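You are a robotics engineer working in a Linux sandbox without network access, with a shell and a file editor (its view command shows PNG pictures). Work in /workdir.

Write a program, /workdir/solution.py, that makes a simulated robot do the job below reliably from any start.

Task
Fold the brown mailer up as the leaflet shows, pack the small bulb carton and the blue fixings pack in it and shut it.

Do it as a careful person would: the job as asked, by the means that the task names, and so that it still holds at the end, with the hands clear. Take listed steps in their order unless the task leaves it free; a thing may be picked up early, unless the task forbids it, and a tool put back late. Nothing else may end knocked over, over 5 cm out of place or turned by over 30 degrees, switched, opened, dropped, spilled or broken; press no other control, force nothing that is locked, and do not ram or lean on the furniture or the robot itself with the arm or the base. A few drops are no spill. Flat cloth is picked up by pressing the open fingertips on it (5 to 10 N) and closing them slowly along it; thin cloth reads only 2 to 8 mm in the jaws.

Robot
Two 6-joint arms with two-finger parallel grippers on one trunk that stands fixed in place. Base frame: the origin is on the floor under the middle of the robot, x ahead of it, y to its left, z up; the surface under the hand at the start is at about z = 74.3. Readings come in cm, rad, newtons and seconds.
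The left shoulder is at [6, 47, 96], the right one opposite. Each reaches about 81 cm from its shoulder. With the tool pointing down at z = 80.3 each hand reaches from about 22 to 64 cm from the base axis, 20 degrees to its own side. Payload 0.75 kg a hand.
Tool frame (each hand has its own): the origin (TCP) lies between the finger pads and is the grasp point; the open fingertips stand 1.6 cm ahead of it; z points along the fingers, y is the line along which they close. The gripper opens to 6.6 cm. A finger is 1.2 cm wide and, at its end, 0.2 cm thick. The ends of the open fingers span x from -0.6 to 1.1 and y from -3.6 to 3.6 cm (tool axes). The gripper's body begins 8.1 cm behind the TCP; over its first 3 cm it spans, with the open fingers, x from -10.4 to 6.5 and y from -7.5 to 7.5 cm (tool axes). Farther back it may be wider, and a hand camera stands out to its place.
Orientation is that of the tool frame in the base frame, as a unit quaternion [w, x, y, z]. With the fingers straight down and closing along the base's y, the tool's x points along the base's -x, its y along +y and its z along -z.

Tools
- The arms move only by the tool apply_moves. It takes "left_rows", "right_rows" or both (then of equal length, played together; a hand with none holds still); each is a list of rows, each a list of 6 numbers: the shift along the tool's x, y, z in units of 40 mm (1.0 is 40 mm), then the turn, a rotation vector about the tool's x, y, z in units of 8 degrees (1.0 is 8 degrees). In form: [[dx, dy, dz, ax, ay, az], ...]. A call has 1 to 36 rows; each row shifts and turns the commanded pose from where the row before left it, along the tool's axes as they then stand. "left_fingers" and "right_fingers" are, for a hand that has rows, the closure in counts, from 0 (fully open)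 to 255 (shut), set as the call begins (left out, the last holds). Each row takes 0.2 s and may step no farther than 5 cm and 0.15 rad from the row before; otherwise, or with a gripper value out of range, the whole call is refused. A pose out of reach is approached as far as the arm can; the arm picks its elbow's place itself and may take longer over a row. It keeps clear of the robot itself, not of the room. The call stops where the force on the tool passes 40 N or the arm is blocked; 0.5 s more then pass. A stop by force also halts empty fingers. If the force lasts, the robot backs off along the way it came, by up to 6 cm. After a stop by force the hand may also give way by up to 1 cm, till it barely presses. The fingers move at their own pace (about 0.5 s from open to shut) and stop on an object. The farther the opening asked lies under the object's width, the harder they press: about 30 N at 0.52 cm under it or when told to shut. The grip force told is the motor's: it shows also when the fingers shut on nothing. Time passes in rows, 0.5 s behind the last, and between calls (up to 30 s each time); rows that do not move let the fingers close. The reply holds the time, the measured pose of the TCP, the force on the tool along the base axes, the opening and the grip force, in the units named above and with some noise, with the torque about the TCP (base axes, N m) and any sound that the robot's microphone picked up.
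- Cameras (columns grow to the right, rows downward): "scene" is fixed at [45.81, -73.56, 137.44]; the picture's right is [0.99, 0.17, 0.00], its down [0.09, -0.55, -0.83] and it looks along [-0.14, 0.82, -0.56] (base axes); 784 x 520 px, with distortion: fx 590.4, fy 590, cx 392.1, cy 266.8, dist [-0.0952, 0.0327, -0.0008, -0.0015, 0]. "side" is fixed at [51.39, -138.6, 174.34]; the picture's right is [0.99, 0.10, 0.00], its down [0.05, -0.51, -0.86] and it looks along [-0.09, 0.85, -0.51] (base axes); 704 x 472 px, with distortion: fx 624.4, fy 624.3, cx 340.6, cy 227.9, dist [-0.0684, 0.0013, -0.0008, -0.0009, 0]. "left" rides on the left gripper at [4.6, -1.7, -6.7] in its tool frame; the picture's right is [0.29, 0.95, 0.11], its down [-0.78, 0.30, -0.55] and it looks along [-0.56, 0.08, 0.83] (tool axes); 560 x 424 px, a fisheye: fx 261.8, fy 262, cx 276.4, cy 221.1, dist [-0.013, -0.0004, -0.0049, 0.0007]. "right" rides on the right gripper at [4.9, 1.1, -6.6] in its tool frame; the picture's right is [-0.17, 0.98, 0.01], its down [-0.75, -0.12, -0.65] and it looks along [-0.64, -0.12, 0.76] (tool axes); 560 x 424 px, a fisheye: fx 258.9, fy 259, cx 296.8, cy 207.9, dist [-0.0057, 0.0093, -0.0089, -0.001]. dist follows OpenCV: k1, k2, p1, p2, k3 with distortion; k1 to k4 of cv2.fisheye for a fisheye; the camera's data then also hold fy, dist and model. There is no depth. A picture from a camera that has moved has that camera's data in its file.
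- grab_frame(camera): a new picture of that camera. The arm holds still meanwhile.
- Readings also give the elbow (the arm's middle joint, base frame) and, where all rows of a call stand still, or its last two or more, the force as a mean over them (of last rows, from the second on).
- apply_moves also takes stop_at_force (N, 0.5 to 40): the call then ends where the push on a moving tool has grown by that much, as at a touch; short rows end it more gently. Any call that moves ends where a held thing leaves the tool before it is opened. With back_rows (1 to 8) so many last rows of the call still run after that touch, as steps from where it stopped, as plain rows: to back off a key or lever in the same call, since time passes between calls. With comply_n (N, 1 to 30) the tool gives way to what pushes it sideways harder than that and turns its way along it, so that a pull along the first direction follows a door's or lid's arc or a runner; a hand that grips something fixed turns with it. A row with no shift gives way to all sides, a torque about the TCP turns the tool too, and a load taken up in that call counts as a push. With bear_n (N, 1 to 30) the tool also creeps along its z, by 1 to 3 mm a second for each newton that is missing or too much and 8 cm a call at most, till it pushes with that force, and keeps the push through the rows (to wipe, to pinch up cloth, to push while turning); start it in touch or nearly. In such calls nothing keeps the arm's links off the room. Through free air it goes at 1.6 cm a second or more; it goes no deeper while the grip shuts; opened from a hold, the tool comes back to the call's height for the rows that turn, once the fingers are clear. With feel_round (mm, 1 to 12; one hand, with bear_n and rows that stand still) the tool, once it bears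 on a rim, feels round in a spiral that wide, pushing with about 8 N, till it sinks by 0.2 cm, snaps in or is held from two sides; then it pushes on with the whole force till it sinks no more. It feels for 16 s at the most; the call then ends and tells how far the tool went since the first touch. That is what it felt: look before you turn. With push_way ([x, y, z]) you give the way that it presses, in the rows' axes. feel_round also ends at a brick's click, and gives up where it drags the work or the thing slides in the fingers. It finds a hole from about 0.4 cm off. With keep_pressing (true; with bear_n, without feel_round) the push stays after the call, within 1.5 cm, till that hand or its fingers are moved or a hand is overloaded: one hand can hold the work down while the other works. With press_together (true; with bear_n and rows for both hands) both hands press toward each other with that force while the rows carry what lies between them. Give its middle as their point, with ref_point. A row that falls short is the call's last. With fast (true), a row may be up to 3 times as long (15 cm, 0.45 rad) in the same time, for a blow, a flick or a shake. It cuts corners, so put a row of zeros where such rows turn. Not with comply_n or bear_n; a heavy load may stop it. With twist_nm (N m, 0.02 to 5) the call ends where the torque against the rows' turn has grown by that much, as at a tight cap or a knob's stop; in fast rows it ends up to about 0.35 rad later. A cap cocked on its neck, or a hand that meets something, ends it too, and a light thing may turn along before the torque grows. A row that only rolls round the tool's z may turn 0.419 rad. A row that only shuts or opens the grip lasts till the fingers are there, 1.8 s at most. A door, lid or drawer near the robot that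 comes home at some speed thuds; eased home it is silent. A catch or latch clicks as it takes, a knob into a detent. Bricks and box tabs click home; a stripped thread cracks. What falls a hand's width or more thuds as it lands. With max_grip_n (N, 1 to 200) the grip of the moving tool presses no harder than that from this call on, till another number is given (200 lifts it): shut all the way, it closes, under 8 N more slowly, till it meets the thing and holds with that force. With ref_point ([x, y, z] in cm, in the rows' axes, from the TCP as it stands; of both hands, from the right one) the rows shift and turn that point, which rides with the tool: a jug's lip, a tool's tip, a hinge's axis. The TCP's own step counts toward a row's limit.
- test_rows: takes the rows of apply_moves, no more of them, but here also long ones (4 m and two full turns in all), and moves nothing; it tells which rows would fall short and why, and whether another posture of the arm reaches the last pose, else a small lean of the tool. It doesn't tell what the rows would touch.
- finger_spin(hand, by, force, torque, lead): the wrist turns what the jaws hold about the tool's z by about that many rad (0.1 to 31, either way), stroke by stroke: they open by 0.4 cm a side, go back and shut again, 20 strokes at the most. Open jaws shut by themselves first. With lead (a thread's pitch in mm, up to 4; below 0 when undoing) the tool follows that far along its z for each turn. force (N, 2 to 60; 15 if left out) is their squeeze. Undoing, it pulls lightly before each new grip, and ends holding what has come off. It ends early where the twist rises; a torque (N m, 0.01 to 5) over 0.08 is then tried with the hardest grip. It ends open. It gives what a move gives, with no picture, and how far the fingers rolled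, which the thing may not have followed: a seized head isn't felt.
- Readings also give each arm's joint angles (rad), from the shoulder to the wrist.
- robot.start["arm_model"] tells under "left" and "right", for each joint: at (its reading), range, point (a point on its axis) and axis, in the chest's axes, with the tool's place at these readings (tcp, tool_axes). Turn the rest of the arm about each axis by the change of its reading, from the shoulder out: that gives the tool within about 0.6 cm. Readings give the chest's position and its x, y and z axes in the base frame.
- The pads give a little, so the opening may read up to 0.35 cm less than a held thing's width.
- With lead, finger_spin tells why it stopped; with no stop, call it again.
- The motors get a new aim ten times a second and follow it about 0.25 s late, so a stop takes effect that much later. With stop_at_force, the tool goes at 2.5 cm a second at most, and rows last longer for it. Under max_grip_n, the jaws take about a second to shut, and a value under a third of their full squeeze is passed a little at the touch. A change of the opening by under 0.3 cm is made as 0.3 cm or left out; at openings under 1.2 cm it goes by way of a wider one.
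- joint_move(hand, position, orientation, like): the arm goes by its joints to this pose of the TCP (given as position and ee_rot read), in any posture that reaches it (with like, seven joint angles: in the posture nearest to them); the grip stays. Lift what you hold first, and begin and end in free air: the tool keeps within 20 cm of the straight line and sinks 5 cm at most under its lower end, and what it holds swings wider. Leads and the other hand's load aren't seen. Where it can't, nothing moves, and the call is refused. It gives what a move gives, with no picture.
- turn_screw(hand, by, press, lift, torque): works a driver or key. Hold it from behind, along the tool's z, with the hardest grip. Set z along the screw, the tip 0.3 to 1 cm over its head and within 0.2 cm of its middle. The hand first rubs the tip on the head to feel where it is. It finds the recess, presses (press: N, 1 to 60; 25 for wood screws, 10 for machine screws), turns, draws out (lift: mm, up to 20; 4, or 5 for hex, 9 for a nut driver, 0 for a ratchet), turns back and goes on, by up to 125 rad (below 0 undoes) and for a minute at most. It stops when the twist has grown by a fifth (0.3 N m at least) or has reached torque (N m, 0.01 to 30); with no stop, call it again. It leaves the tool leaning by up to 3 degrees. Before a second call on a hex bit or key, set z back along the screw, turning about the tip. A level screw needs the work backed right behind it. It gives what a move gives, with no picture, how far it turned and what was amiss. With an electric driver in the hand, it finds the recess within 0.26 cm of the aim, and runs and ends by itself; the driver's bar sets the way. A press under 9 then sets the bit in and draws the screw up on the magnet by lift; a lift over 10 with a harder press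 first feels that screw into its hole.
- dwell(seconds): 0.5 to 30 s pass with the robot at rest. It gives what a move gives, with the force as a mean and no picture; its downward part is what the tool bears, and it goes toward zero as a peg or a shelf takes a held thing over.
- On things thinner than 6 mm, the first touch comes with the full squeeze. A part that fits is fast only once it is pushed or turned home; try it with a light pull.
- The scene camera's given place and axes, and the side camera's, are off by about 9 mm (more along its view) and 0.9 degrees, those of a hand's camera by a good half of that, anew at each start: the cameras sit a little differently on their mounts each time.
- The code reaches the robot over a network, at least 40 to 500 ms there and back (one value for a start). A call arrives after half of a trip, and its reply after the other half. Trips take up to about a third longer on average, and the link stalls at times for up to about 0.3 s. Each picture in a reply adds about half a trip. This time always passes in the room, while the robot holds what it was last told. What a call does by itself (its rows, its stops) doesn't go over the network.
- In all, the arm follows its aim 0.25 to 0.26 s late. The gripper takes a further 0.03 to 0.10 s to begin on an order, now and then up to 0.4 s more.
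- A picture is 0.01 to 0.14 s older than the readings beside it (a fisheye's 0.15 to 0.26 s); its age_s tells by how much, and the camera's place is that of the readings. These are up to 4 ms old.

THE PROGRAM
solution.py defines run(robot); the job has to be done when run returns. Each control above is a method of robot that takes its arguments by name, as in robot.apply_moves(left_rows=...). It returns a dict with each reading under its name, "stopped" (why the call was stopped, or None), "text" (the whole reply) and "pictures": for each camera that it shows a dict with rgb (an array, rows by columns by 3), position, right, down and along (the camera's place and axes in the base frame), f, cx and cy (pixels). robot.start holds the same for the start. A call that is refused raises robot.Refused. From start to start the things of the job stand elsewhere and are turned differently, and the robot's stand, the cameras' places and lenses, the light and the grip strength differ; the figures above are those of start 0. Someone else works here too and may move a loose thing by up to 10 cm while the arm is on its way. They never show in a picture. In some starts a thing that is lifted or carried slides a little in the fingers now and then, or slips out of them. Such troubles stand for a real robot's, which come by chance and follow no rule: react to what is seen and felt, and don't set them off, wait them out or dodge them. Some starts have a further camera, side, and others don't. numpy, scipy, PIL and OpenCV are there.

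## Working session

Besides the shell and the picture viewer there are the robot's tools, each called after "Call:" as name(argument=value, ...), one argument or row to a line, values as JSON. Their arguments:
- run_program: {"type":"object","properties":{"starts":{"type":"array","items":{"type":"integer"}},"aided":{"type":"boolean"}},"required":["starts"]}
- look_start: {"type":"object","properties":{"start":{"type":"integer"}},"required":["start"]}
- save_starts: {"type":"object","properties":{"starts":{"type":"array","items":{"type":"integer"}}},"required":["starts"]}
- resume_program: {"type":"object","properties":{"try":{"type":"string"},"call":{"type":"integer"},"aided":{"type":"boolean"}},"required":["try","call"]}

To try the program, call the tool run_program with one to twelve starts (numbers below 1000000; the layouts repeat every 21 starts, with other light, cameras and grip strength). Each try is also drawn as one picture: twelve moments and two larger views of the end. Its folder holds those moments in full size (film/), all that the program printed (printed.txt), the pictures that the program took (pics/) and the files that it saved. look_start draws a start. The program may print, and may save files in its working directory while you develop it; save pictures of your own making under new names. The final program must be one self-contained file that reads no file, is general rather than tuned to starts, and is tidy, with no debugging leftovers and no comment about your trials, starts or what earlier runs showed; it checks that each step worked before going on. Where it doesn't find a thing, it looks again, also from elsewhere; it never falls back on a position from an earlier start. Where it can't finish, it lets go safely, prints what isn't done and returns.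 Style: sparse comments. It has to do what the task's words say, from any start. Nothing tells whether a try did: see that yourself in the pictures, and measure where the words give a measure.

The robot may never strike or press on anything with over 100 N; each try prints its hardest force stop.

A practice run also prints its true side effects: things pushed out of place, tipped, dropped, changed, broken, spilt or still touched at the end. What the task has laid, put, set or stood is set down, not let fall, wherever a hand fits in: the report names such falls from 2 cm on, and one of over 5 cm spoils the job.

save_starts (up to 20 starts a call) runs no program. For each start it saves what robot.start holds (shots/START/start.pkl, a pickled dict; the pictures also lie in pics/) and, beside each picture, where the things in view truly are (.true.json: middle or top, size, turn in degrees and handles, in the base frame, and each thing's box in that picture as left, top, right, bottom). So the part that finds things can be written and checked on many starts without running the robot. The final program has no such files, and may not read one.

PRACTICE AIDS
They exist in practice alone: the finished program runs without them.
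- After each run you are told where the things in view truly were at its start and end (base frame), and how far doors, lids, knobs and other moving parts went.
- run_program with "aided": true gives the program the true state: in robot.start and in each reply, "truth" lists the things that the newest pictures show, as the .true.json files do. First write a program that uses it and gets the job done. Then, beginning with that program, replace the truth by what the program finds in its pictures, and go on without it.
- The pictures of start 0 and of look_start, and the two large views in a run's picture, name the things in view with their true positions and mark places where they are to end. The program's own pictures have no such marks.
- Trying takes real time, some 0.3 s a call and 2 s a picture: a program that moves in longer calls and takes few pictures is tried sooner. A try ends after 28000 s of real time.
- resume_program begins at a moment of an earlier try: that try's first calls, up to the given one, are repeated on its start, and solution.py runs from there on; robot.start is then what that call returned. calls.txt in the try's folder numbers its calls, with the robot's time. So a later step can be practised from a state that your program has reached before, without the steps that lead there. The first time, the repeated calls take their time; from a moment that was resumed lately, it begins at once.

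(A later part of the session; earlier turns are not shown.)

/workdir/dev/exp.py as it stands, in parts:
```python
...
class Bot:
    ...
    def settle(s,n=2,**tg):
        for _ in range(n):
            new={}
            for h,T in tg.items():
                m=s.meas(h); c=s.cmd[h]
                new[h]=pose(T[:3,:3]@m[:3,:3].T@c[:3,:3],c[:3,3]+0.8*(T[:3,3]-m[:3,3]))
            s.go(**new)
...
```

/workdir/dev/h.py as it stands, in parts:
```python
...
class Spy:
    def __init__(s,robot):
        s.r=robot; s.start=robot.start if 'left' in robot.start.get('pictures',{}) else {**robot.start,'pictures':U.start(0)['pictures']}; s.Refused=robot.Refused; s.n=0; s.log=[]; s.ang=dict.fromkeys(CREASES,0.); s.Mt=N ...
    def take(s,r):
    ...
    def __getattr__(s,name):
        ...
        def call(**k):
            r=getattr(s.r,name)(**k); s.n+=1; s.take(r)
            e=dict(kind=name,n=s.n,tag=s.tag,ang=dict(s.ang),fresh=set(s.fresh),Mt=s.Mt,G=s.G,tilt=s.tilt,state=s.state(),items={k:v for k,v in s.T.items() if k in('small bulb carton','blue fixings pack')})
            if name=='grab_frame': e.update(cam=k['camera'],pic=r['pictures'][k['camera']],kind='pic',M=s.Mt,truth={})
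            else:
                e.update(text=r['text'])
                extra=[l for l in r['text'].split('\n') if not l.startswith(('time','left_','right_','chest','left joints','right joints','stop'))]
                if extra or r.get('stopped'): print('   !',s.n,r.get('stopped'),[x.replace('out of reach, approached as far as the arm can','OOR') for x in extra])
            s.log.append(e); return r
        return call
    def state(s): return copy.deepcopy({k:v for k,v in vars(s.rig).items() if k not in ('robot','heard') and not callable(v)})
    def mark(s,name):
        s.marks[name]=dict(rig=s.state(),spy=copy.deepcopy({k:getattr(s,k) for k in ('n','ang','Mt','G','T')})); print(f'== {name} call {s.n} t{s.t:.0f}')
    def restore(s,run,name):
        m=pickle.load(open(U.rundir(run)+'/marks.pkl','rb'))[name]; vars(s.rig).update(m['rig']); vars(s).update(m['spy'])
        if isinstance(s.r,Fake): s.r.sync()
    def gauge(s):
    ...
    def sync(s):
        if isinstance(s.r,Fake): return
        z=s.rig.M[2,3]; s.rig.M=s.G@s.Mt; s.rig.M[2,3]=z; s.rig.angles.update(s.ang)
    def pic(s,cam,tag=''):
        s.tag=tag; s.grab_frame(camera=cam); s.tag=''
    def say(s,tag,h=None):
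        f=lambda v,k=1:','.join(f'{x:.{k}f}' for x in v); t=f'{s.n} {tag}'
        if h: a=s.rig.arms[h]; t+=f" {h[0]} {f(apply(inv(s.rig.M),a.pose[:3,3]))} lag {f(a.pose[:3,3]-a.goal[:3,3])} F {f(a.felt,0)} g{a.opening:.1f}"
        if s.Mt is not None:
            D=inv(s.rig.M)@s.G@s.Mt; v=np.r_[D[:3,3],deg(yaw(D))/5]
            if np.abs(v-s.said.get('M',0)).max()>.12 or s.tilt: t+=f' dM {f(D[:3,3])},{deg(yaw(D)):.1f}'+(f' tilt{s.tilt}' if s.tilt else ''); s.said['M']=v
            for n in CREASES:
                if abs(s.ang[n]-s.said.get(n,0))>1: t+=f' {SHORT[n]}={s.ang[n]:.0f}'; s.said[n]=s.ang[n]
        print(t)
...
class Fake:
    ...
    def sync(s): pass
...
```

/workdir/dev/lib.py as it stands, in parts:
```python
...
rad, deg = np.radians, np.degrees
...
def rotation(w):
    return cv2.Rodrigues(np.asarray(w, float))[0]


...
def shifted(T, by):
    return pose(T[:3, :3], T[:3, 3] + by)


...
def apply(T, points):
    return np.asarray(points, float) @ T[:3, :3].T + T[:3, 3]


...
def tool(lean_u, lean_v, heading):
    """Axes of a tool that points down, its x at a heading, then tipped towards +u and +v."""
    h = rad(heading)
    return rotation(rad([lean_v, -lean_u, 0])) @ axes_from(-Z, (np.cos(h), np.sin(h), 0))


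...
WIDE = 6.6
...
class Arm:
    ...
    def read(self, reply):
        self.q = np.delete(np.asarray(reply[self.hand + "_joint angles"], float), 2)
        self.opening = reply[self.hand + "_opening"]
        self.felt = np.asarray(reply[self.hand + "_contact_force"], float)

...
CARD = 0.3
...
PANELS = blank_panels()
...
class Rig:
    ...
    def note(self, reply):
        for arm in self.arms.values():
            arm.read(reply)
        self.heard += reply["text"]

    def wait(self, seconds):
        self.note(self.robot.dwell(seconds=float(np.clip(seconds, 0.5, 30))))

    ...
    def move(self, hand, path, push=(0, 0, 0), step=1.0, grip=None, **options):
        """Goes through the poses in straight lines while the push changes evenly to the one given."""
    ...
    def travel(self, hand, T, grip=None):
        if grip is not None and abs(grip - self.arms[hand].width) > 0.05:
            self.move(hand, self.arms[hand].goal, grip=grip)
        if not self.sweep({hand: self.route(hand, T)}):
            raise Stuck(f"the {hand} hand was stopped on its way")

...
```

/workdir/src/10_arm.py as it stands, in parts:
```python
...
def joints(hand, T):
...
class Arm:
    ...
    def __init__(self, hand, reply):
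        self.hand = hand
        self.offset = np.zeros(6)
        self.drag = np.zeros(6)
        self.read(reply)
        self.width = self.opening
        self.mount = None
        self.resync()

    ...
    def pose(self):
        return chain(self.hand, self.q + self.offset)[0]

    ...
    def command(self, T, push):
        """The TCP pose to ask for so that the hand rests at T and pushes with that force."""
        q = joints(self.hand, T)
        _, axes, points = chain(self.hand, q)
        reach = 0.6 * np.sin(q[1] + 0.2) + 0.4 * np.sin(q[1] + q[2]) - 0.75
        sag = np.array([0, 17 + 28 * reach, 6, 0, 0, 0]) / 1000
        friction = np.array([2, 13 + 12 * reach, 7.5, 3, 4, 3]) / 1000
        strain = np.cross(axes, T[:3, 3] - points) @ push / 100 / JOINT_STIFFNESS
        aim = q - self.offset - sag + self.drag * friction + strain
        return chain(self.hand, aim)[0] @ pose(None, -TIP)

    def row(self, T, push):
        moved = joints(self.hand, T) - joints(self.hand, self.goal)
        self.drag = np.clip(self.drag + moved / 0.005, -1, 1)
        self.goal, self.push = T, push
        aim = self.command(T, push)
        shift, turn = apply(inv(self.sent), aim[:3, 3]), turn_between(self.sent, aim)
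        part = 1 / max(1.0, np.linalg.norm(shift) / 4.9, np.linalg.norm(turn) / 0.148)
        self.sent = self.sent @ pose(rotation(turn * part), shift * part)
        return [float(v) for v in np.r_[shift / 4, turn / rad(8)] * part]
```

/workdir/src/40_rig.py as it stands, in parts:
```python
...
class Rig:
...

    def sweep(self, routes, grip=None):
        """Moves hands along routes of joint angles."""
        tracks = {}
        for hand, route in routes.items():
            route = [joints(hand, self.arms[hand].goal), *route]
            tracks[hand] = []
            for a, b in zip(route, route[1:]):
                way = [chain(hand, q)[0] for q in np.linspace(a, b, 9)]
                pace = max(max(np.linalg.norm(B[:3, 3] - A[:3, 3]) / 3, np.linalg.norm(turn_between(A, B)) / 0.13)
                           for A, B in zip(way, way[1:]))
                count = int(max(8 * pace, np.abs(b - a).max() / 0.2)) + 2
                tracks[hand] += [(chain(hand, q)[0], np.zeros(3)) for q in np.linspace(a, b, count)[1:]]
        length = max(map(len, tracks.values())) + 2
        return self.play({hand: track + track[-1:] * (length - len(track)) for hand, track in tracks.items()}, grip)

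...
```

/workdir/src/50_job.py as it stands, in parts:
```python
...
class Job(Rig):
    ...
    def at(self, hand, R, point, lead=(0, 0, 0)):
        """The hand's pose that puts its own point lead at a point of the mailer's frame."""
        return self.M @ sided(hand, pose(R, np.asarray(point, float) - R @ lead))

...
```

Call:
resume_program(
  try="021_start6",
  call=39,
  aided=true,
)

```text
start 6: the program ran to its end; ended at 66 s after 6 calls; force stops 0; side effects: spares box is still touched; spares box front is still touched; picture: runs/022_start6/film.png
truly, at the start (base frame, cm): brown mailer middle [36.0, 5.0, 74.0], turned -97.0 degrees; small bulb carton middle [30.2, -29.1, 75.6], turned -107.0 degrees; brown mailer inside top [36.4, 5.0, 74.2], turned -97.0 degrees; blue fixings pack middle [34.4, 39.0, 74.8], turned -94.0 degrees; brown mailer left wall top middle [37.8, 20.4, 74.0], turned to 0.0 degrees (shut 90.0, open 0.0); brown mailer left inner wall middle [38.2, 23.6, 74.0], turned to 0.0 degrees (shut 90.0, open 0.0); brown mailer left outer wall middle [37.4, 17.2, 74.0], turned to -0.0 degrees (shut 90.0, open 0.0); brown mailer left front ear middle [29.2, 17.3, 74.0], turned to -0.0 degrees (shut 90.0, open 0.0); brown mailer left back ear middle [45.4, 15.4, 74.0], turned to 0.0 degrees (shut 90.0, open 0.0); brown mailer front wall middle [27.8, 6.0, 74.0], turned to 0.0 degrees (shut 90.0, open 0.0); brown mailer back wall middle [44.3, 4.1, 74.0], turned to -0.0 degrees (shut 90.0, open 0.0); brown mailer left lid wing middle [53.6, 13.4, 74.0], turned to 0.0 degrees (shut 90.0, open 0.0); brown mailer right front ear middle [26.6, -5.3, 74.0], turned to -0.0 degrees (shut 90.0, open 0.0); brown mailer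 right outer wall middle [34.6, -7.1, 74.0], turned to -0.0 degrees (shut 90.0, open 0.0); brown mailer right wall top middle [34.2, -10.3, 74.0], turned to 0.0 degrees (shut 90.0, open 0.0); brown mailer right inner wall middle [33.9, -13.5, 74.0], turned to 0.0 degrees (shut 90.0, open 0.0)
truly, at the end (base frame, cm): brown mailer middle [35.8, 1.8, 74.0], turned -94.0 degrees; small bulb carton middle [30.2, -29.1, 75.6], turned -107.0 degrees; brown mailer inside top [36.2, 1.8, 74.2], turned -94.0 degrees; blue fixings pack middle [34.4, 39.0, 74.8], turned -94.0 degrees; brown mailer right front ear middle [26.9, -9.0, 74.1], turned to 0.0 degrees (shut 90.0, open 0.0); brown mailer right outer wall middle [35.0, -10.4, 74.1], turned to 0.0 degrees (shut 90.0, open 0.0); brown mailer front wall middle [27.5, 2.4, 74.0], turned to -0.0 degrees (shut 90.0, open 0.0); brown mailer right wall top middle [34.7, -13.6, 74.1], turned to -0.0 degrees (shut 90.0, open 0.0); brown mailer right back ear middle [43.2, -10.1, 74.1], turned to 0.2 degrees (shut 90.0, open 0.0); brown mailer right inner wall middle [34.5, -16.8, 74.1], turned to -0.0 degrees (shut 90.0, open 0.0); brown mailer back wall middle [44.1, 1.3, 74.1], turned to 0.0 degrees (shut 90.0, open 0.0); brown mailer right lid wing middle [51.6, -9.6, 74.1], turned to -0.0 degrees (shut 90.0, open 0.0); brown mailer left front ear middle [28.4, 13.7, 74.1], turned to 0.0 degrees (shut 90.0, open 0.0); brown mailer lid middle [52.2, 0.7, 74.1], turned to 0.6 degrees (shut 90.0, open 0.0); brown mailer left outer wall middle [36.6, 14.0, 74.1], turned to 0.0 degrees (shut 90.0, open 0.0); brown mailer left back ear middle [44.7, 12.6, 74.1], turned to 0.0 degrees (shut 90.0, open 0.0)
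truly, parts that move: brown mailer left wall top turns from 90 (shut) to 0 (open) degrees: 0 at the start, 0 to 0 on the way, -0 at the end; brown mailer left inner wall turns from 90 (shut) to 0 (open) degrees: 0 at the start, 0 to 0 on the way, -0 at the end; brown mailer left outer wall turns from 90 (shut) to 0 (open) degrees: -0 at the start, -0 to -0 on the way, 0 at the end; brown mailer left front ear turns from 90 (shut) to 0 (open) degrees: -0 at the start, -0 to -0 on the way, 0 at the end; brown mailer left back ear turns from 90 (shut) to 0 (open) degrees: 0 at the start, 0 to 0 on the way, 0 at the end; brown mailer front wall turns from 90 (shut) to 0 (open) degrees: 0 at the start, 0 to 0.1 on the way, -0 at the end; brown mailer back wall turns from 90 (shut) to 0 (open) degrees: -0 at the start, -0 to -0 on the way, 0 at the end; brown mailer left lid wing turns from 90 (shut) to 0 (open) degrees: 0 at the start, 0 to 0 on the way, 0 at the end
```

```bash
cd /workdir && dev/o -n 4 -w 400 -z 22; head -50 runs/021_start6/calls.txt | tail -22 | cut -c1-60
```

```text
== runs/022_start6
42 36 r 3.9,-8.6,5.4 lag -1.2,0.7,-0.6 F 5,3,-6 g6.6 dM -0.4,-0.0,0.1,0.5
45 36 r 0.7,-7.9,5.2 lag -0.6,0.4,-0.2 F 5,3,-6 g6.6
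4
29 45.5 s apply_moves
30 47.2 s apply_moves
31 48.2 s apply_moves
32 48.3 s grab_frame
33 48.4 s grab_frame
34 49.5 s dwell
35 51.7 s apply_moves
36 52.9 s apply_moves
37 54.8 s apply_moves
38 57.5 s apply_moves
39 58.6 s apply_moves
40 60.4 s apply_moves
41 60.5 s grab_frame
42 60.6 s grab_frame
43 62.4 s apply_moves
44 62.5 s grab_frame
45 62.6 s grab_frame
46 64.4 s apply_moves
47 64.4 s grab_frame
48 64.5 s grab_frame
49 66.4 s apply_moves
50 66.4 s grab_frame
```

```bash
cd /workdir && dev/mk 6 <<'E'
def pry(j,s,hand,crease,radius,along,heading,force,press,stops,inside=.9,dw=2):
    _,point,axis,_=PANELS[crease.format('right')]; out=np.cross(Z,axis); o=np.r_[point,0]+along*np.abs(axis)
    w=min(6.6,radius+inside+.3); inside=w-.3-radius
    R=rotation(axis*-.045)@tool(0,0,heading); sg=np.sign(R[:,1]@out); piv=o-inside*out+CARD*Z
    def T(a,w): return j.at(hand,rotation(axis*rad(a))@R,piv,(0,-sg*w/2,0))
    j.travel(hand,shifted(T(0,w),1.5*Z),w); j.move(hand,T(0,w),step=.5); j.move(hand,T(0,w),push=-press*Z); s.say('down',hand)
    j.move(hand,[T(0,w-.4)]*6,push=-press*Z,grip=w-.4 if s.dry else 0,max_grip_n=force); s.say('shut',hand)
    for a in stops:
        ok=j.move(hand,[T(b,w-.4) for b in np.linspace(*a)],push=-press*Z)
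        for k in range(2 if dw else 1):
            A=j.arms[hand]; tip=apply(inv(j.M)@A.pose,[0,sg*-SIDE[hand]*A.opening/2,0]); d=tip*[1,-SIDE[hand],1]-o; th=rad(s.ang[crease.format(hand)])
            s.say(f'{a[1]} h {(d[2]-.15)*np.cos(th)-d@out*np.sin(th)+.15:.2f}',hand)
            if dw and not k: j.wait(dw)
        if not ok: break
    s.pic('scene'); s.pic(hand)
    j.move(hand,[j.arms[hand].goal]*3,grip=6.6,max_grip_n=200); j.move(hand,shifted(j.arms[hand].goal,3*Z)); s.say('up'); s.sync()
def main(j,s):
    s.restore(19,'slid')
    j.travel('left',j.at('left',tool(0,30,-110),(0,-18,8)))
    pry(j,s,'right','{} front ear',4.76,-7.7,180,8,14,[(2,8,4),(10,20,4),(24,35,4)])
    pry(j,s,'right','{} inner',5.43,0,180,8,14,[(2,8,4),(10,20,4),(24,35,4)])
    pry(j,s,'right','front',5.75,-5,-90,8,14,[(2,8,4),(10,20,4),(24,35,4)])
    s.mark('end')
E
```

```text
== end call 78 t77
calls 78 time 77
```

Call:
resume_program(
  try="019_start6",
  call=34,
  aided=true,
)

```text
start 6: the program ran to its end; ended at 132 s after 44 calls; force stops 0; side effects: none; picture: runs/023_start6/film.png
truly, at the start (base frame, cm): brown mailer middle [36.0, 5.0, 74.0], turned -97.0 degrees; small bulb carton middle [30.2, -29.1, 75.6], turned -107.0 degrees; brown mailer inside top [36.4, 5.0, 74.2], turned -97.0 degrees; blue fixings pack middle [34.4, 39.0, 74.8], turned -94.0 degrees; brown mailer left wall top middle [37.8, 20.4, 74.0], turned to 0.0 degrees (shut 90.0, open 0.0); brown mailer left inner wall middle [38.2, 23.6, 74.0], turned to 0.0 degrees (shut 90.0, open 0.0); brown mailer left outer wall middle [37.4, 17.2, 74.0], turned to -0.0 degrees (shut 90.0, open 0.0); brown mailer left front ear middle [29.2, 17.3, 74.0], turned to -0.0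 degrees (shut 90.0, open 0.0); brown mailer left back ear middle [45.4, 15.4, 74.0], turned to 0.0 degrees (shut 90.0, open 0.0); brown mailer front wall middle [27.8, 6.0, 74.0], turned to 0.0 degrees (shut 90.0, open 0.0); brown mailer back wall middle [44.3, 4.1, 74.0], turned to -0.0 degrees (shut 90.0, open 0.0); brown mailer left lid wing middle [53.6, 13.4, 74.0], turned to 0.0 degrees (shut 90.0, open 0.0); brown mailer right front ear middle [26.6, -5.3, 74.0], turned to -0.0 degrees (shut 90.0, open 0.0); brown mailer right outer wall middle [34.6, -7.1, 74.0], turned to -0.0 degrees (shut 90.0, open 0.0); brown mailer right wall top middle [34.2, -10.3, 74.0], turned to 0.0 degrees (shut 90.0, open 0.0); brown mailer right inner wall middle [33.9, -13.5, 74.0], turned to 0.0 degrees (shut 90.0, open 0.0)
truly, at the end (base frame, cm): brown mailer middle [37.4, 3.2, 74.1], turned -97.0 degrees; small bulb carton middle [30.2, -29.1, 75.6], turned -107.0 degrees; brown mailer inside top [37.8, 3.2, 74.2], turned -97.0 degrees; blue fixings pack middle [34.4, 39.0, 74.8], turned -94.0 degrees; brown mailer front wall middle [29.3, 4.2, 74.5], turned to 9.6 degrees (shut 90.0, open 0.0); brown mailer right front ear middle [28.1, -7.0, 75.1], turned to 15.5 degrees (shut 90.0, open 0.0); brown mailer left inner wall middle [39.7, 21.7, 74.2], turned to 0.0 degrees (shut 90.0, open 0.0); brown mailer left wall top middle [39.3, 18.6, 74.1], turned to 0.0 degrees (shut 90.0, open 0.0); brown mailer left outer wall middle [38.9, 15.4, 74.1], turned to 0.6 degrees (shut 90.0, open 0.0); brown mailer right outer wall middle [36.0, -9.0, 74.1], turned to 0.7 degrees (shut 90.0, open 0.0); brown mailer left front ear middle [30.7, 15.5, 74.5], turned to 0.1 degrees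 (shut 90.0, open 0.0); brown mailer right wall top middle [35.6, -12.2, 74.1], turned to 0.1 degrees (shut 90.0, open 0.0); brown mailer left back ear middle [46.9, 13.5, 74.1], turned to 0.0 degrees (shut 90.0, open 0.0); brown mailer right inner wall middle [35.2, -15.3, 74.7], turned to 11.4 degrees (shut 90.0, open 0.0); brown mailer back wall middle [45.7, 2.2, 74.1], turned to -0.2 degrees (shut 90.0, open 0.0); brown mailer right back ear middle [44.2, -9.1, 74.1], turned to 0.0 degrees (shut 90.0, open 0.0)
truly, parts that move: brown mailer left wall top turns from 90 (shut) to 0 (open) degrees: 0 at the start, 0 to 0 on the way, 0 at the end; brown mailer left inner wall turns from 90 (shut) to 0 (open) degrees: 0 at the start, 0 to 0 on the way, 0 at the end; brown mailer left outer wall turns from 90 (shut) to 0 (open) degrees: -0 at the start, -0 to 0.6 on the way, 0.6 at the end; brown mailer left front ear turns from 90 (shut) to 0 (open) degrees: -0 at the start, -0 to 0.1 on the way, 0.1 at the end; brown mailer left back ear turns from 90 (shut) to 0 (open) degrees: 0 at the start, 0 to 0 on the way, 0 at the end; brown mailer front wall turns from 90 (shut) to 0 (open) degrees: 0 at the start, 0 to 21 on the way, 9.6 at the end; brown mailer back wall turns from 90 (shut) to 0 (open) degrees: -0 at the start, -0.2 to -0 on the way, -0.2 at the end; brown mailer left lid wing turns from 90 (shut) to 0 (open) degrees: 0 at the start, 0 to 0 on the way, 0 at the end
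```

```bash
cd /workdir && dev/o -n 3 -w 450 -z 22
```

```text
== runs/023_start6
39 down r -7.5,-10.9,-0.0 lag 0.2,0.1,-0.2 F 2,1,15 g6.0
40 shut r -7.5,-11.0,-0.0 lag 0.1,-0.2,-0.2 F -1,-3,16 g5.6
41 8 h -0.14 r -7.5,-11.0,0.4 lag 0.2,-0.2,-0.2 F -3,-8,17 g5.5 rfe=9
42 8 h -0.14 r -7.5,-11.0,0.4 lag 0.2,-0.2,-0.2 F -4,-6,17 g5.5
43 20 h -0.16 r -7.6,-10.9,0.9 lag 0.1,-0.2,-0.2 F -2,-6,15 g5.5 rfe=23
44 20 h -0.16 r -7.6,-10.9,0.9 lag 0.1,-0.2,-0.2 F -2,-6,15 g5.5
45 35 h -0.04 r -7.6,-10.7,1.6 lag 0.1,-0.3,-0.2 F -3,-9,15 g5.1 rfe=38
46 35 h -0.03 r -7.5,-10.9,1.5 lag 0.1,-0.5,-0.3 F -1,-6,15 g4.7 rfe=36
50 up dM 0.3,0.9,0.1,-0.7 rfe=16
53 down r -0.0,-18.4,-0.0 lag -0.1,-0.2,-0.2 F 2,0,20 g6.6 dM 0.0,0.0,0.1,-0.0
54 shut r 0.0,-18.3,0.0 lag -0.0,-0.3,-0.2 F -7,-7,20 g5.9
55 8 h -0.00 r -0.1,-18.3,0.4 lag -0.1,-0.3,-0.2 F -5,-8,18 g5.9 rt=1 ri=7
56 8 h -0.00 r -0.1,-18.3,0.4 lag -0.1,-0.3,-0.2 F -6,-8,18 g5.9
57 20 h 0.62 r -0.0,-18.1,1.0 lag -0.1,-0.2,-0.2 F -4,-6,16 g5.8 rt=7 ri=14
58 20 h 0.65 r -0.1,-18.1,1.1 lag -0.1,-0.2,-0.2 F -5,-7,16 g5.8
59 35 h 0.68 r -0.1,-17.8,1.7 lag -0.1,-0.2,-0.2 F -6,-8,17 g5.8 ri=30
60 35 h 0.60 r -0.1,-17.8,1.7 lag -0.2,-0.2,-0.2 F -6,-8,17 g5.7
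64 up dM 0.1,0.3,0.1,-0.1 rt=0 ri=11
67 down r -8.5,-5.1,-0.0 lag -0.4,-0.1,-0.2 F -1,0,18 g6.6 dM 0.0,0.0,0.1,-0.0
68 shut r -8.3,-5.1,-0.1 lag -0.4,-0.1,-0.2 F -2,-3,20 g6.0
69 8 h -0.22 r -8.3,-5.2,0.4 lag -0.4,-0.1,-0.2 F -5,-7,17 g6.0 F=8
70 8 h -0.22 r -8.3,-5.2,0.4 lag -0.4,-0.1,-0.2 F -5,-7,17 g6.0
71 20 h -0.27 r -8.2,-5.2,1.0 lag -0.4,-0.1,-0.3 F -5,-5,17 g6.0 F=21
72 20 h -0.27 r -8.2,-5.2,1.0 lag -0.4,-0.1,-0.3 F -3,-4,17 g6.0
73 35 h 1.60 r -7.7,-5.2,1.3 lag -0.2,-0.2,-0.7 F -4,-5,12 g4.4 F=12
74 35 h -0.08 r -7.4,-5.7,0.3 lag -0.0,-0.7,-1.7 F 4,4,3 g0.0 dM -0.9,-0.3,0.1,-0.5
78 up dM 0.7,0.2,0.1,-1.5 F=10
== end call 78 t132
6
```

```bash
cd /workdir && cat >> src/50_job.py <<'E'

    def pry(self, hand, crease, radius, along, heading, lean, stay=0.0):
        """Pins the card inside a crease with one finger and tips the panel up by its edge with the other."""
        _, point, axis, _ = PANELS[crease.format("right")]
        out, angle = np.cross(Z, axis), rad(max(self.angles[crease.format(hand)], 0))
        inside = min(WIDE - 0.3 - radius * np.cos(angle), 1.6)
        pivot = [*point, CARD] + along * np.abs(axis) - inside * out
        R = tool(0, 0, heading)
        depth = radius * np.sin(angle)

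        def held(angle, slack=0.0):
            x, z = inside + radius * np.cos(angle), radius * np.sin(angle) - CARD
            tilt = np.arctan2(z, x) - np.arcsin(depth / np.hypot(x, z))
            width = np.sqrt(x * x + z * z - depth ** 2) + slack
            return self.at(hand, rotation(axis * tilt) @ R, pivot, -Y * np.sign(R[:, 1] @ out) * width / 2), tilt

        start, press = held(angle, 0.3)[0], -17 * Z
        self.travel(hand, shifted(start, (1.5 + depth) * Z), inside + radius * np.cos(angle) + 0.3)
        self.move(hand, start, step=0.5)
        self.move(hand, start, push=press)
        self.move(hand, [held(angle)[0]] * 6, push=press, grip=0, max_grip_n=6)
        path = [T for T, tilt in map(held, np.arange(angle, rad(110), 0.05)) if tilt < rad(lean)]
        self.move(hand, path, push=press)
        if stay:
            self.wait(stay)
        self.move(hand, path[::-3][:len(path) // 6], push=press)
        T = self.arms[hand].goal
        self.move(hand, [T] * 5, grip=WIDE, max_grip_n=200)
        self.move(hand, shifted(T, -(1.5 + depth) * T[:3, 2]))
E
python3 - <<'E'
p='/workdir/dev/h.py'; t=open(p).read()
t=t.replace("            s.log.append(e); return r","            s.log.append(e)\n            if s.verbose and name!='grab_frame': s.say(name[:2],s.verbose)\n            return r").replace("s.tilt=0; s.take","s.tilt=0; s.verbose=None; s.take")
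open(p,'w').write(t)
E
dev/mk 6 <<'E'
def main(j,s):
    s.restore(19,'slid')
    j.travel('left',j.at('left',tool(0,30,-110),(0,-18,8)))
    s.verbose='right'
    j.pry('right','back',5.52,-9.95,-90,50,4); s.sync(); s.pic('right'); s.pic('scene'); j.wait(.5); s.mark('p1')
    j.pry('right','back',5.45,-10.9,-90,50,4); s.sync(); s.pic('right'); s.pic('scene'); j.wait(.5); s.mark('p2')
E
```

```text
== p1 call 47 t27
== p2 call 59 t51
calls 59 time 51
```

Call:
resume_program(
  try="019_start6",
  call=34,
  aided=true,
)

```text
start 6: the program ran to its end; ended at 102 s after 25 calls; force stops 0; side effects: none; picture: runs/024_start6/film.png
truly, at the start (base frame, cm): brown mailer middle [36.0, 5.0, 74.0], turned -97.0 degrees; small bulb carton middle [30.2, -29.1, 75.6], turned -107.0 degrees; brown mailer inside top [36.4, 5.0, 74.2], turned -97.0 degrees; blue fixings pack middle [34.4, 39.0, 74.8], turned -94.0 degrees; brown mailer left wall top middle [37.8, 20.4, 74.0], turned to 0.0 degrees (shut 90.0, open 0.0); brown mailer left inner wall middle [38.2, 23.6, 74.0], turned to 0.0 degrees (shut 90.0, open 0.0); brown mailer left outer wall middle [37.4, 17.2, 74.0], turned to -0.0 degrees (shut 90.0, open 0.0); brown mailer left front ear middle [29.2, 17.3, 74.0], turned to -0.0 degrees (shut 90.0, open 0.0); brown mailer left back ear middle [45.4, 15.4, 74.0], turned to 0.0 degrees (shut 90.0, open 0.0); brown mailer front wall middle [27.8, 6.0, 74.0], turned to 0.0 degrees (shut 90.0, open 0.0); brown mailer back wall middle [44.3, 4.1, 74.0], turned to -0.0 degrees (shut 90.0, open 0.0); brown mailer left lid wing middle [53.6, 13.4, 74.0], turned to 0.0 degrees (shut 90.0, open 0.0); brown mailer right front ear middle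 [26.6, -5.3, 74.0], turned to -0.0 degrees (shut 90.0, open 0.0); brown mailer right outer wall middle [34.6, -7.1, 74.0], turned to -0.0 degrees (shut 90.0, open 0.0); brown mailer right wall top middle [34.2, -10.3, 74.0], turned to 0.0 degrees (shut 90.0, open 0.0); brown mailer right inner wall middle [33.9, -13.5, 74.0], turned to 0.0 degrees (shut 90.0, open 0.0)
truly, at the end (base frame, cm): brown mailer middle [35.4, 2.9, 74.1], turned -100.0 degrees; small bulb carton middle [30.2, -29.1, 75.6], turned -107.0 degrees; brown mailer inside top [35.8, 2.8, 74.2], turned -100.0 degrees; blue fixings pack middle [34.4, 39.0, 74.8], turned -94.0 degrees; brown mailer right back ear middle [41.6, -9.7, 74.1], turned to 0.0 degrees (shut 90.0, open 0.0); brown mailer right outer wall middle [33.4, -9.2, 74.1], turned to -0.0 degrees (shut 90.0, open 0.0); brown mailer right wall top middle [32.8, -12.4, 74.1], turned to 0.2 degrees (shut 90.0, open 0.0); brown mailer left inner wall middle [38.6, 21.3, 74.1], turned to -0.0 degrees (shut 90.0, open 0.0); brown mailer left wall top middle [38.0, 18.1, 74.1], turned to 0.0 degrees (shut 90.0, open 0.0); brown mailer left outer wall middle [37.5, 15.0, 74.1], turned to 0.0 degrees (shut 90.0, open 0.0); brown mailer right inner wall middle [32.3, -15.5, 74.1], turned to 0.0 degrees (shut 90.0, open 0.0); brown mailer right lid wing middle [50.0, -10.1, 74.1], turned to 0.7 degrees (shut 90.0, open 0.0); brown mailer back wall middle [43.6, 1.5, 74.1], turned to -0.0 degrees (shut 90.0, open 0.0); brown mailer left front ear middle [29.3, 15.4, 74.1], turned to 0.0 degrees (shut 90.0, open 0.0); brown mailer left back ear middle [45.4, 12.7, 74.1], turned to 0.0 degrees (shut 90.0, open 0.0); brown mailer right front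 ear middle [25.5, -7.0, 74.1], turned to 0.0 degrees (shut 90.0, open 0.0)
truly, parts that move: brown mailer left wall top turns from 90 (shut) to 0 (open) degrees: 0 at the start, 0 to 0 on the way, 0 at the end; brown mailer left inner wall turns from 90 (shut) to 0 (open) degrees: 0 at the start, 0 to 0 on the way, -0 at the end; brown mailer left outer wall turns from 90 (shut) to 0 (open) degrees: -0 at the start, -0 to -0 on the way, 0 at the end; brown mailer left front ear turns from 90 (shut) to 0 (open) degrees: -0 at the start, -0 to -0 on the way, 0 at the end; brown mailer left back ear turns from 90 (shut) to 0 (open) degrees: 0 at the start, 0 to 0 on the way, 0 at the end; brown mailer front wall turns from 90 (shut) to 0 (open) degrees: 0 at the start, 0 to 0.1 on the way, 0.1 at the end; brown mailer back wall turns from 90 (shut) to 0 (open) degrees: -0 at the start, -0 to 0.1 on the way, -0 at the end; brown mailer left lid wing turns from 90 (shut) to 0 (open) degrees: 0 at the start, 0 to 0 on the way, 0 at the end
```

```bash
cd /workdir && dev/o -n 4 -w 400 -z 22
```

```text
== runs/024_start6
36 ap r -1.1,-25.8,14.4 lag -10.4,-15.0,12.7 F 6,4,-1 g6.6
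37 ap r 8.0,-9.9,1.9 lag 0.1,0.1,1.8 F -7,-8,2 g6.6
38 ap r 8.3,-9.4,0.7 lag 0.4,0.5,0.5 F 1,0,3 g6.6
39 ap r 8.0,-9.7,-0.1 lag 0.3,0.2,-0.2 F 1,0,17 g6.6
40 ap r 7.9,-9.8,-0.1 lag 1.4,0.1,-2.5 F 5,5,16 g6.1 dM 0.3,-0.4,0.1,-0.3 rbe=1
41 dw r 5.8,-10.9,0.2 lag -0.8,-0.8,-2.3 F 1,1,3 g0.0
42 ap r 5.8,-10.9,0.2 lag -1.4,-0.8,-1.7 F -1,0,5 g0.0 dM 0.6,-0.2,0.1,0.6
43 ap r 6.3,-10.5,0.2 lag -0.8,-0.5,-1.8 F 0,1,-1 g0.0 dM -0.6,0.6,0.1,-3.2 rbe=0
44 ap r 7.4,-9.9,2.0 lag 1.1,-0.0,-1.1 F 1,0,-4 g6.6
47 dw r 7.4,-10.2,3.1 lag -0.1,-0.0,-0.1 F 4,7,-5 g6.6 dM 0.0,0.0,0.1,-0.0
== p1 call 47 t77
48 ap r 7.4,-10.2,3.2 lag -0.4,0.8,1.6 F 6,6,-6 g6.6
49 ap r 8.1,-10.9,1.8 lag 0.2,-0.1,1.6 F -2,-3,2 g6.6
50 ap r 8.2,-10.8,0.4 lag 0.3,0.0,0.2 F -6,-6,3 g6.6
51 ap r 8.1,-10.8,-0.1 lag 0.4,0.0,-0.3 F 3,2,18 g6.5
52 ap r 8.0,-10.8,-0.1 lag 1.5,-0.2,-2.5 F 7,5,14 g5.9 dM 0.3,-0.7,0.1,0.1
53 dw r 5.7,-11.8,0.3 lag -0.9,-0.8,-2.2 F 1,1,4 g0.0
54 ap r 5.7,-11.9,0.3 lag -1.5,-0.8,-1.6 F 1,1,2 g0.0 dM 0.6,-0.6,0.1,1.1
55 ap r 6.2,-11.7,0.2 lag -1.0,-0.6,-1.7 F -2,0,-1 g0.0 dM -0.3,0.3,0.1,-2.0
56 ap r 7.1,-10.7,2.0 lag 0.9,0.1,-1.1 F 1,4,-5 g6.6
59 dw r 7.0,-11.0,3.2 lag 0.0,0.0,0.0 F 4,6,-5 g6.6 dM -0.0,-0.0,0.1,-0.0
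== p2 call 59 t102
4
```

```bash
cd /workdir && python3 - <<'E'
p='/workdir/dev/h.py'; t=open(p).read()
t=t.replace("!='grab_frame': s.say(name[:2],s.verbose)","!='grab_frame': s.rig.note(r); s.say(name[:2],s.verbose)")
open(p,'w').write(t)
p='/workdir/src/50_job.py'; t=open(p).read()
t=t.replace("""grip=0, max_grip_n=6)
""","""grip=0, max_grip_n=8)
        self.wait(1)
""").replace("""        self.move(hand, path, push=press)
""","""        for k in range(0, len(path), 3):
            self.move(hand, path[k:k + 3], push=press)
            if self.arms[hand].opening < 4: return
""")
open(p,'w').write(t)
E
dev/mk 6 <<'E'
def main(j,s):
    s.restore(19,'slid')
    j.travel('left',j.at('left',tool(0,30,-110),(0,-18,8)))
    s.verbose='right'
    j.pry('right','back',5.52,-9.95,-90,50,4); s.sync(); s.pic('right'); s.pic('scene'); j.wait(.5); s.mark('p1')
E
```

```text
== p1 call 44 t15
calls 44 time 15
```

Call:
resume_program(
  try="019_start6",
  call=34,
  aided=true,
)

```text
start 6: the program ran to its end; ended at 68 s after 12 calls; force stops 0; side effects: spares box right back ear is still touched; picture: runs/025_start6/film.png
truly, at the start (base frame, cm): brown mailer middle [36.0, 5.0, 74.0], turned -97.0 degrees; small bulb carton middle [30.2, -29.1, 75.6], turned -107.0 degrees; brown mailer inside top [36.4, 5.0, 74.2], turned -97.0 degrees; blue fixings pack middle [34.4, 39.0, 74.8], turned -94.0 degrees; brown mailer left wall top middle [37.8, 20.4, 74.0], turned to 0.0 degrees (shut 90.0, open 0.0); brown mailer left inner wall middle [38.2, 23.6, 74.0], turned to 0.0 degrees (shut 90.0, open 0.0); brown mailer left outer wall middle [37.4, 17.2, 74.0], turned to -0.0 degrees (shut 90.0, open 0.0); brown mailer left front ear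 middle [29.2, 17.3, 74.0], turned to -0.0 degrees (shut 90.0, open 0.0); brown mailer left back ear middle [45.4, 15.4, 74.0], turned to 0.0 degrees (shut 90.0, open 0.0); brown mailer front wall middle [27.8, 6.0, 74.0], turned to 0.0 degrees (shut 90.0, open 0.0); brown mailer back wall middle [44.3, 4.1, 74.0], turned to -0.0 degrees (shut 90.0, open 0.0); brown mailer left lid wing middle [53.6, 13.4, 74.0], turned to 0.0 degrees (shut 90.0, open 0.0); brown mailer right front ear middle [26.6, -5.3, 74.0], turned to -0.0 degrees (shut 90.0, open 0.0); brown mailer right outer wall middle [34.6, -7.1, 74.0], turned to -0.0 degrees (shut 90.0, open 0.0); brown mailer right wall top middle [34.2, -10.3, 74.0], turned to 0.0 degrees (shut 90.0, open 0.0); brown mailer right inner wall middle [33.9, -13.5, 74.0], turned to 0.0 degrees (shut 90.0, open 0.0)
truly, at the end (base frame, cm): brown mailer middle [36.8, 1.6, 74.1], turned -94.0 degrees; small bulb carton middle [30.2, -29.1, 75.6], turned -107.0 degrees; brown mailer inside top [37.2, 1.5, 74.2], turned -94.0 degrees; blue fixings pack middle [34.4, 39.0, 74.8], turned -94.0 degrees; brown mailer right back ear middle [44.1, -10.4, 74.1], turned to 1.0 degrees (shut 90.0, open 0.0); brown mailer right outer wall middle [35.9, -10.7, 74.1], turned to -0.0 degrees (shut 90.0, open 0.0); brown mailer right wall top middle [35.6, -13.9, 74.1], turned to 0.0 degrees (shut 90.0, open 0.0); brown mailer left inner wall middle [38.1, 20.2, 74.1], turned to 0.0 degrees (shut 90.0, open 0.0); brown mailer left wall top middle [37.9, 17.0, 74.1], turned to 0.0 degrees (shut 90.0, open 0.0); brown mailer right inner wall middle [35.4, -17.1, 74.1], turned to 0.0 degrees (shut 90.0, open 0.0); brown mailer back wall middle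 [45.1, 1.0, 74.1], turned to 0.0 degrees (shut 90.0, open 0.0); brown mailer right lid wing middle [52.5, -9.9, 74.1], turned to -0.0 degrees (shut 90.0, open 0.0); brown mailer left outer wall middle [37.7, 13.8, 74.1], turned to -0.0 degrees (shut 90.0, open 0.0); brown mailer right front ear middle [27.8, -9.2, 74.1], turned to 0.0 degrees (shut 90.0, open 0.0); brown mailer left front ear middle [29.4, 13.5, 74.1], turned to 0.0 degrees (shut 90.0, open 0.0); brown mailer left back ear middle [45.7, 12.3, 74.1], turned to 0.0 degrees (shut 90.0, open 0.0)
truly, parts that move: brown mailer left wall top turns from 90 (shut) to 0 (open) degrees: 0 at the start, 0 to 0 on the way, 0 at the end; brown mailer left inner wall turns from 90 (shut) to 0 (open) degrees: 0 at the start, 0 to 0 on the way, 0 at the end; brown mailer left outer wall turns from 90 (shut) to 0 (open) degrees: -0 at the start, -0 to -0 on the way, -0 at the end; brown mailer left front ear turns from 90 (shut) to 0 (open) degrees: -0 at the start, -0 to -0 on the way, 0 at the end; brown mailer left back ear turns from 90 (shut) to 0 (open) degrees: 0 at the start, 0 to 0 on the way, 0 at the end; brown mailer front wall turns from 90 (shut) to 0 (open) degrees: 0 at the start, 0 to 0.1 on the way, 0.1 at the end; brown mailer back wall turns from 90 (shut) to 0 (open) degrees: -0 at the start, -0 to 4.5 on the way, 0 at the end; brown mailer left lid wing turns from 90 (shut) to 0 (open) degrees: 0 at the start, 0 to 0 on the way, 0 at the end
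```

```bash
cd /workdir && dev/o -n 4 -w 400 -z 22
```

```text
== runs/025_start6
36 ap r 7.8,-9.8,1.9 lag -0.1,0.2,0.2 F -7,-8,2 g6.6
37 ap r 8.1,-9.6,0.5 lag 0.2,0.3,0.3 F -4,-5,3 g6.6
38 ap r 8.0,-9.7,-0.1 lag 0.1,0.2,-0.2 F -4,-5,18 g6.6
39 ap r 7.9,-9.8,-0.0 lag 0.2,0.2,-0.2 F 7,7,15 g6.1
40 dw r 7.9,-9.8,-0.0 lag 0.2,0.2,-0.2 F 8,7,15 g6.1
41 ap r 7.7,-10.0,0.2 lag -0.0,-0.1,-0.2 F 8,7,8 g6.0 dM 0.1,-0.1,0.1,-1.0 B=4
42 ap r 7.0,-9.9,0.4 lag -0.6,0.1,-0.4 F 1,3,12 g4.5 B=-0 rbe=1
43 ap r 6.5,-10.0,0.5 lag -1.0,0.1,-0.7 F 0,3,7 g2.4 dM 0.3,-0.2,0.1,-0.4
46 dw r 6.3,-10.2,0.2 lag -1.0,-0.4,-1.0 F -2,-3,2 g0.1 dM 0.2,-0.1,0.1,0.8
== p1 call 46 t68
2
```

```bash
cd /workdir && python3 - <<'E'
p='/workdir/src/10_arm.py'; t=open(p).read()
t=t.replace("""        self.drag = np.zeros(6)
""","""        self.drag = np.zeros(6)
        self.trim = np.zeros((2, 6))
""")
t=t.replace("""        aim = q - self.offset - sag + self.drag * friction + strain
""","""        trim = (self.trim * [1 - self.drag, 1 + self.drag]).sum(0) / 2
        aim = q - self.offset - sag + self.drag * friction + strain + trim
""")
t=t.replace("""    def row(self""","""    def correct(self):
        \"\"\"Learns from where the free arm came to rest, and aims each joint that is off at its goal again.\"\"\"
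        miss = joints(self.hand, self.goal) - self.offset - self.q
        self.trim = np.clip(self.trim + miss * [self.drag == -1, self.drag == 1], -0.015, 0.015)
        self.drag = np.where(np.abs(miss) > 0.001, np.sign(miss), 0.0)

    def row(self""")
open(p,'w').write(t)
p='/workdir/src/40_rig.py'; t=open(p).read()
t=t.replace("""    def sweep(""","""    def settle(self, hand, within=0.08):
        arm = self.arms[hand]
        for _ in range(3):
            if np.linalg.norm(arm.pose[:3, 3] - arm.goal[:3, 3]) < within:
                break
            arm.correct()
            self.move(hand, [arm.goal] * 2)

    def sweep(""")
open(p,'w').write(t)
p='/workdir/src/50_job.py'; t=open(p).read()
t=t.replace("""        self.move(hand, start, step=0.5)
""","""        self.move(hand, [shifted(start, 0.6 * Z)] * 2, step=0.5)
        self.settle(hand)
        self.move(hand, start, step=0.3)
""").replace("lean, stay=0.0)","lean, stay=0.0, squeeze=8)").replace("-17 * Z","-2 * squeeze * Z").replace("max_grip_n=8)\n        self.wait(1)","max_grip_n=squeeze)")
t=t.replace("""range(0, len(path), 3):
            self.move(hand, path[k:k + 3]""","""range(0, len(path), self.dk):
            self.move(hand, path[k:k + self.dk]""").replace("if self.arms[hand].opening < 4: return","if self.arms[hand].opening < 5: path=[self.arms[hand].goal]*6; stay=0; break")
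open(p,'w').write(t)
p='/workdir/dev/h.py'; t=open(p).read()
t=t.replace("        if isinstance(s.r,Fake): s.r.sync()","        for a in s.rig.arms.values(): vars(a).setdefault('trim',np.zeros((2,6)))")
t=t.replace("lag {f(a.pose[:3,3]-a.goal[:3,3])} F {f(a.felt,0)} g{a.opening:.1f}","lag {f(10*(a.pose[:3,3]-a.goal[:3,3]),0)} F {f(a.felt,0)} g{a.opening:.2f}").replace("','.join(f'{x:.{k}f}' for x in v)","','.join(f'{round(x,k)+0:.{k}f}' for x in v)")
open(p,'w').write(t)
E
dev/mk 6 <<'E'
def main(j,s):
    s.restore(19,'slid')
    s.verbose='left'; j.dk=1
    j.pry('left','back',5.52,-9.8,-90,30,2,13); s.sync()
    j.travel('left',j.at('left',tool(0,30,-110),(0,-18,8)))
    s.verbose='right'; j.dk=3
    j.pry('right','front',5.7,-7.5,-90,45,2); s.sync(); s.pic('right'); s.pic('scene'); j.wait(.5); s.mark('p1')
E
```

```text
== p1 call 56 t37
calls 56 time 37
```

Call:
resume_program(
  try="019_start6",
  call=34,
  aided=true,
)

```text
start 6: the program ran to its end; ended at 116 s after 46 calls; force stops 0; side effects: the hand isn't clear of spares box; picture: runs/026_start6/film.png
truly, at the start (base frame, cm): brown mailer middle [36.0, 5.0, 74.0], turned -97.0 degrees; small bulb carton middle [30.2, -29.1, 75.6], turned -107.0 degrees; brown mailer inside top [36.4, 5.0, 74.2], turned -97.0 degrees; blue fixings pack middle [34.4, 39.0, 74.8], turned -94.0 degrees; brown mailer left wall top middle [37.8, 20.4, 74.0], turned to 0.0 degrees (shut 90.0, open 0.0); brown mailer left inner wall middle [38.2, 23.6, 74.0], turned to 0.0 degrees (shut 90.0, open 0.0); brown mailer left outer wall middle [37.4, 17.2, 74.0], turned to -0.0 degrees (shut 90.0, open 0.0); brown mailer left front ear middle [29.2, 17.3, 74.0], turned to -0.0 degrees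 (shut 90.0, open 0.0); brown mailer left back ear middle [45.4, 15.4, 74.0], turned to 0.0 degrees (shut 90.0, open 0.0); brown mailer front wall middle [27.8, 6.0, 74.0], turned to 0.0 degrees (shut 90.0, open 0.0); brown mailer back wall middle [44.3, 4.1, 74.0], turned to -0.0 degrees (shut 90.0, open 0.0); brown mailer left lid wing middle [53.6, 13.4, 74.0], turned to 0.0 degrees (shut 90.0, open 0.0); brown mailer right front ear middle [26.6, -5.3, 74.0], turned to -0.0 degrees (shut 90.0, open 0.0); brown mailer right outer wall middle [34.6, -7.1, 74.0], turned to -0.0 degrees (shut 90.0, open 0.0); brown mailer right wall top middle [34.2, -10.3, 74.0], turned to 0.0 degrees (shut 90.0, open 0.0); brown mailer right inner wall middle [33.9, -13.5, 74.0], turned to 0.0 degrees (shut 90.0, open 0.0)
truly, at the end (base frame, cm): brown mailer middle [36.0, 2.1, 74.1], turned -93.0 degrees; small bulb carton middle [30.2, -29.1, 75.6], turned -107.0 degrees; brown mailer inside top [36.4, 2.1, 74.2], turned -93.0 degrees; blue fixings pack middle [34.4, 39.0, 74.8], turned -94.0 degrees; brown mailer right front ear middle [27.4, -8.8, 75.1], turned to 0.0 degrees (shut 90.0, open 0.0); brown mailer front wall middle [27.9, 2.5, 75.1], turned to 21.9 degrees (shut 90.0, open 0.0); brown mailer right outer wall middle [35.3, -10.1, 74.1], turned to 0.0 degrees (shut 90.0, open 0.0); brown mailer left inner wall middle [37.0, 20.7, 74.1], turned to 0.0 degrees (shut 90.0, open 0.0); brown mailer left wall top middle [36.8, 17.6, 74.1], turned to 0.1 degrees (shut 90.0, open 0.0); brown mailer right wall top middle [35.1, -13.4, 74.1], turned to -0.0 degrees (shut 90.0, open 0.0); brown mailer left outer wall middle [36.6, 14.3, 74.1], turned to 0.0 degrees (shut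 90.0, open 0.0); brown mailer left front ear middle [28.7, 13.9, 75.1], turned to 1.3 degrees (shut 90.0, open 0.0); brown mailer right inner wall middle [34.9, -16.5, 74.1], turned to -0.0 degrees (shut 90.0, open 0.0); brown mailer left back ear middle [44.7, 13.0, 74.4], turned to 0.2 degrees (shut 90.0, open 0.0); brown mailer right back ear middle [43.5, -9.7, 74.4], turned to 0.0 degrees (shut 90.0, open 0.0); brown mailer back wall middle [44.2, 1.6, 74.4], turned to 7.6 degrees (shut 90.0, open 0.0)
truly, parts that move: brown mailer left wall top turns from 90 (shut) to 0 (open) degrees: 0 at the start, 0 to 0.1 on the way, 0.1 at the end; brown mailer left inner wall turns from 90 (shut) to 0 (open) degrees: 0 at the start, 0 to 0 on the way, 0 at the end; brown mailer left outer wall turns from 90 (shut) to 0 (open) degrees: -0 at the start, -0 to 0.4 on the way, 0 at the end; brown mailer left front ear turns from 90 (shut) to 0 (open) degrees: -0 at the start, -0 to 1.4 on the way, 1.3 at the end; brown mailer left back ear turns from 90 (shut) to 0 (open) degrees: 0 at the start, 0 to 9.5 on the way, 0.2 at the end; brown mailer front wall turns from 90 (shut) to 0 (open) degrees: 0 at the start, 0 to 45 on the way, 21.9 at the end; brown mailer back wall turns from 90 (shut) to 0 (open) degrees: -0 at the start, -0 to 30.2 on the way, 7.6 at the end; brown mailer left lid wing turns from 90 (shut) to 0 (open) degrees: 0 at the start, 0 to 0 on the way, 0 at the end
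```

```bash
cd /workdir && dev/o -n 4 -w 400 -z 22
```

```text
== runs/026_start6
35 ap l 8.0,9.8,1.6 lag 1,-1,0 F -8,7,2 g6.59
36 ap l 8.3,9.7,1.0 lag 3,-1,2 F -5,4,3 g6.59
37 ap l 8.1,9.4,1.0 lag 1,-4,2 F 6,-6,-2 g6.59
38 ap l 7.8,9.6,0.6 lag -1,-2,-1 F 8,-9,-4 g6.59
39 ap l 7.6,10.0,0.6 lag -3,2,-1 F 8,-8,-5 g6.59
40 ap l 7.7,10.1,0.0 lag -2,3,-1 F -2,1,4 g6.59
41 ap l 7.9,10.1,0.0 lag 0,3,-1 F -4,3,34 g6.55
42 ap l 7.9,10.1,0.0 lag 1,3,-2 F 10,-9,29 g6.26 dM 0.1,0.0,0.1,0.0
43 ap l 7.9,10.1,0.0 lag 1,3,-2 F 11,-8,30 g6.26
44 ap l 7.8,10.1,0.1 lag 1,3,-2 F 11,-8,20 g6.26 B=3
45 ap l 7.9,10.1,0.3 lag 1,3,-1 F 9,-8,20 g6.26 B=6 lbe=1
46 ap l 7.8,10.1,0.4 lag 1,3,-1 F 10,-8,20 g6.23 dM 0.2,0.0,0.1,0.7 B=8 lbe=2
47 ap l 7.8,10.1,0.6 lag 1,3,-1 F 10,-8,20 g6.23 B=11 lbe=6
48 ap l 7.8,10.2,0.7 lag 1,3,-2 F 9,-8,20 g6.19 B=13
49 ap l 7.8,10.1,0.9 lag 2,3,0 F 9,-7,22 g6.19 B=16 lbe=8
50 ap l 7.7,10.1,1.1 lag 2,3,0 F 10,-9,21 g6.16 B=19 lbe=9
51 ap l 7.6,10.2,1.1 lag 1,4,-2 F 6,-5,25 g6.16 B=22
52 ap l 7.6,10.1,1.3 lag 1,3,-1 F 8,-8,23 g6.12 B=24
53 ap l 7.5,10.1,1.4 lag 1,3,-1 F 9,-9,23 g6.08 B=27
54 ap l 7.5,10.1,1.6 lag 2,3,0 F 9,-8,24 g6.05 B=30
55 ap l 7.0,10.4,1.3 lag -2,6,-4 F 1,-2,18 g4.28 dM -0.1,0.2,0.1,0.6 B=6 L=-1 lbe=0 lfe=1
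56 ap l 5.7,10.3,0.3 lag -16,6,-14 F -5,2,18 g0.04 dM 0.2,0.2,0.1,-0.7
57 ap l 7.4,10.4,1.8 lag 2,6,1 F 3,-2,-1 g6.55 dM -0.5,0.2,0.0,1.0
58 ap l 6.4,10.4,2.8 lag -1,6,-2 F 6,-6,-4 g6.55
59 ap l 0.1,17.9,8.1 lag 1,-1,1 F -5,2,1 g6.55 dM 0.0,0.0,0.1,0.0
60 ap r -8.3,-7.6,1.9 lag -2,0,3 F -3,-6,2 g6.59
61 ap r -8.2,-7.3,1.0 lag -1,2,2 F -1,-5,2 g6.59
62 ap r -8.2,-7.4,0.8 lag -1,1,0 F -2,-4,2 g6.59
63 ap r -8.1,-7.6,0.8 lag 0,-1,0 F 0,1,0 g6.59
64 ap r -8.0,-7.6,0.8 lag 1,-1,0 F 0,2,-1 g6.59
65 ap r -8.0,-7.6,0.0 lag 1,-1,-1 F 0,0,4 g6.59
66 ap r -8.0,-7.5,0.0 lag 1,0,-2 F 2,3,21 g6.59
67 ap r -8.2,-7.6,0.0 lag -3,0,-2 F -3,-5,23 g6.26
68 ap r -8.2,-7.5,0.3 lag -2,0,-2 F -4,-7,22 g6.26 F=6
69 ap r -8.1,-7.5,0.7 lag -2,0,-2 F -6,-10,22 g6.19 F=14
70 ap r -8.0,-7.5,1.1 lag -3,0,-1 F -6,-9,22 g6.16 F=23
71 ap r -7.7,-7.6,1.5 lag -2,-1,-1 F -7,-9,22 g6.08 F=32
72 ap r -7.7,-7.5,1.9 lag -5,0,-1 F -6,-7,21 g5.76 F=39
73 ap r -7.6,-7.5,2.1 lag -6,0,-2 F -9,-10,22 g5.51 F=45
74 dw r -7.6,-7.5,2.1 lag -6,0,-2 F -9,-10,23 g5.51
75 ap r -8.2,-7.4,1.5 lag -6,1,-1 F 3,7,9 g5.47 F=29
76 ap r -7.6,-7.6,1.8 lag -1,-1,1 F 1,2,-3 g6.59 dM 0.2,0.0,0.1,0.2 F=22
77 ap r -6.9,-7.2,3.1 lag 0,3,1 F 0,1,-4 g6.59 B=8
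80 dw r -7.1,-7.2,3.2 lag 0,3,2 F 2,3,-4 g6.59 dM 0.0,0.0,0.1,0.0
== p1 call 80 t116
2
```

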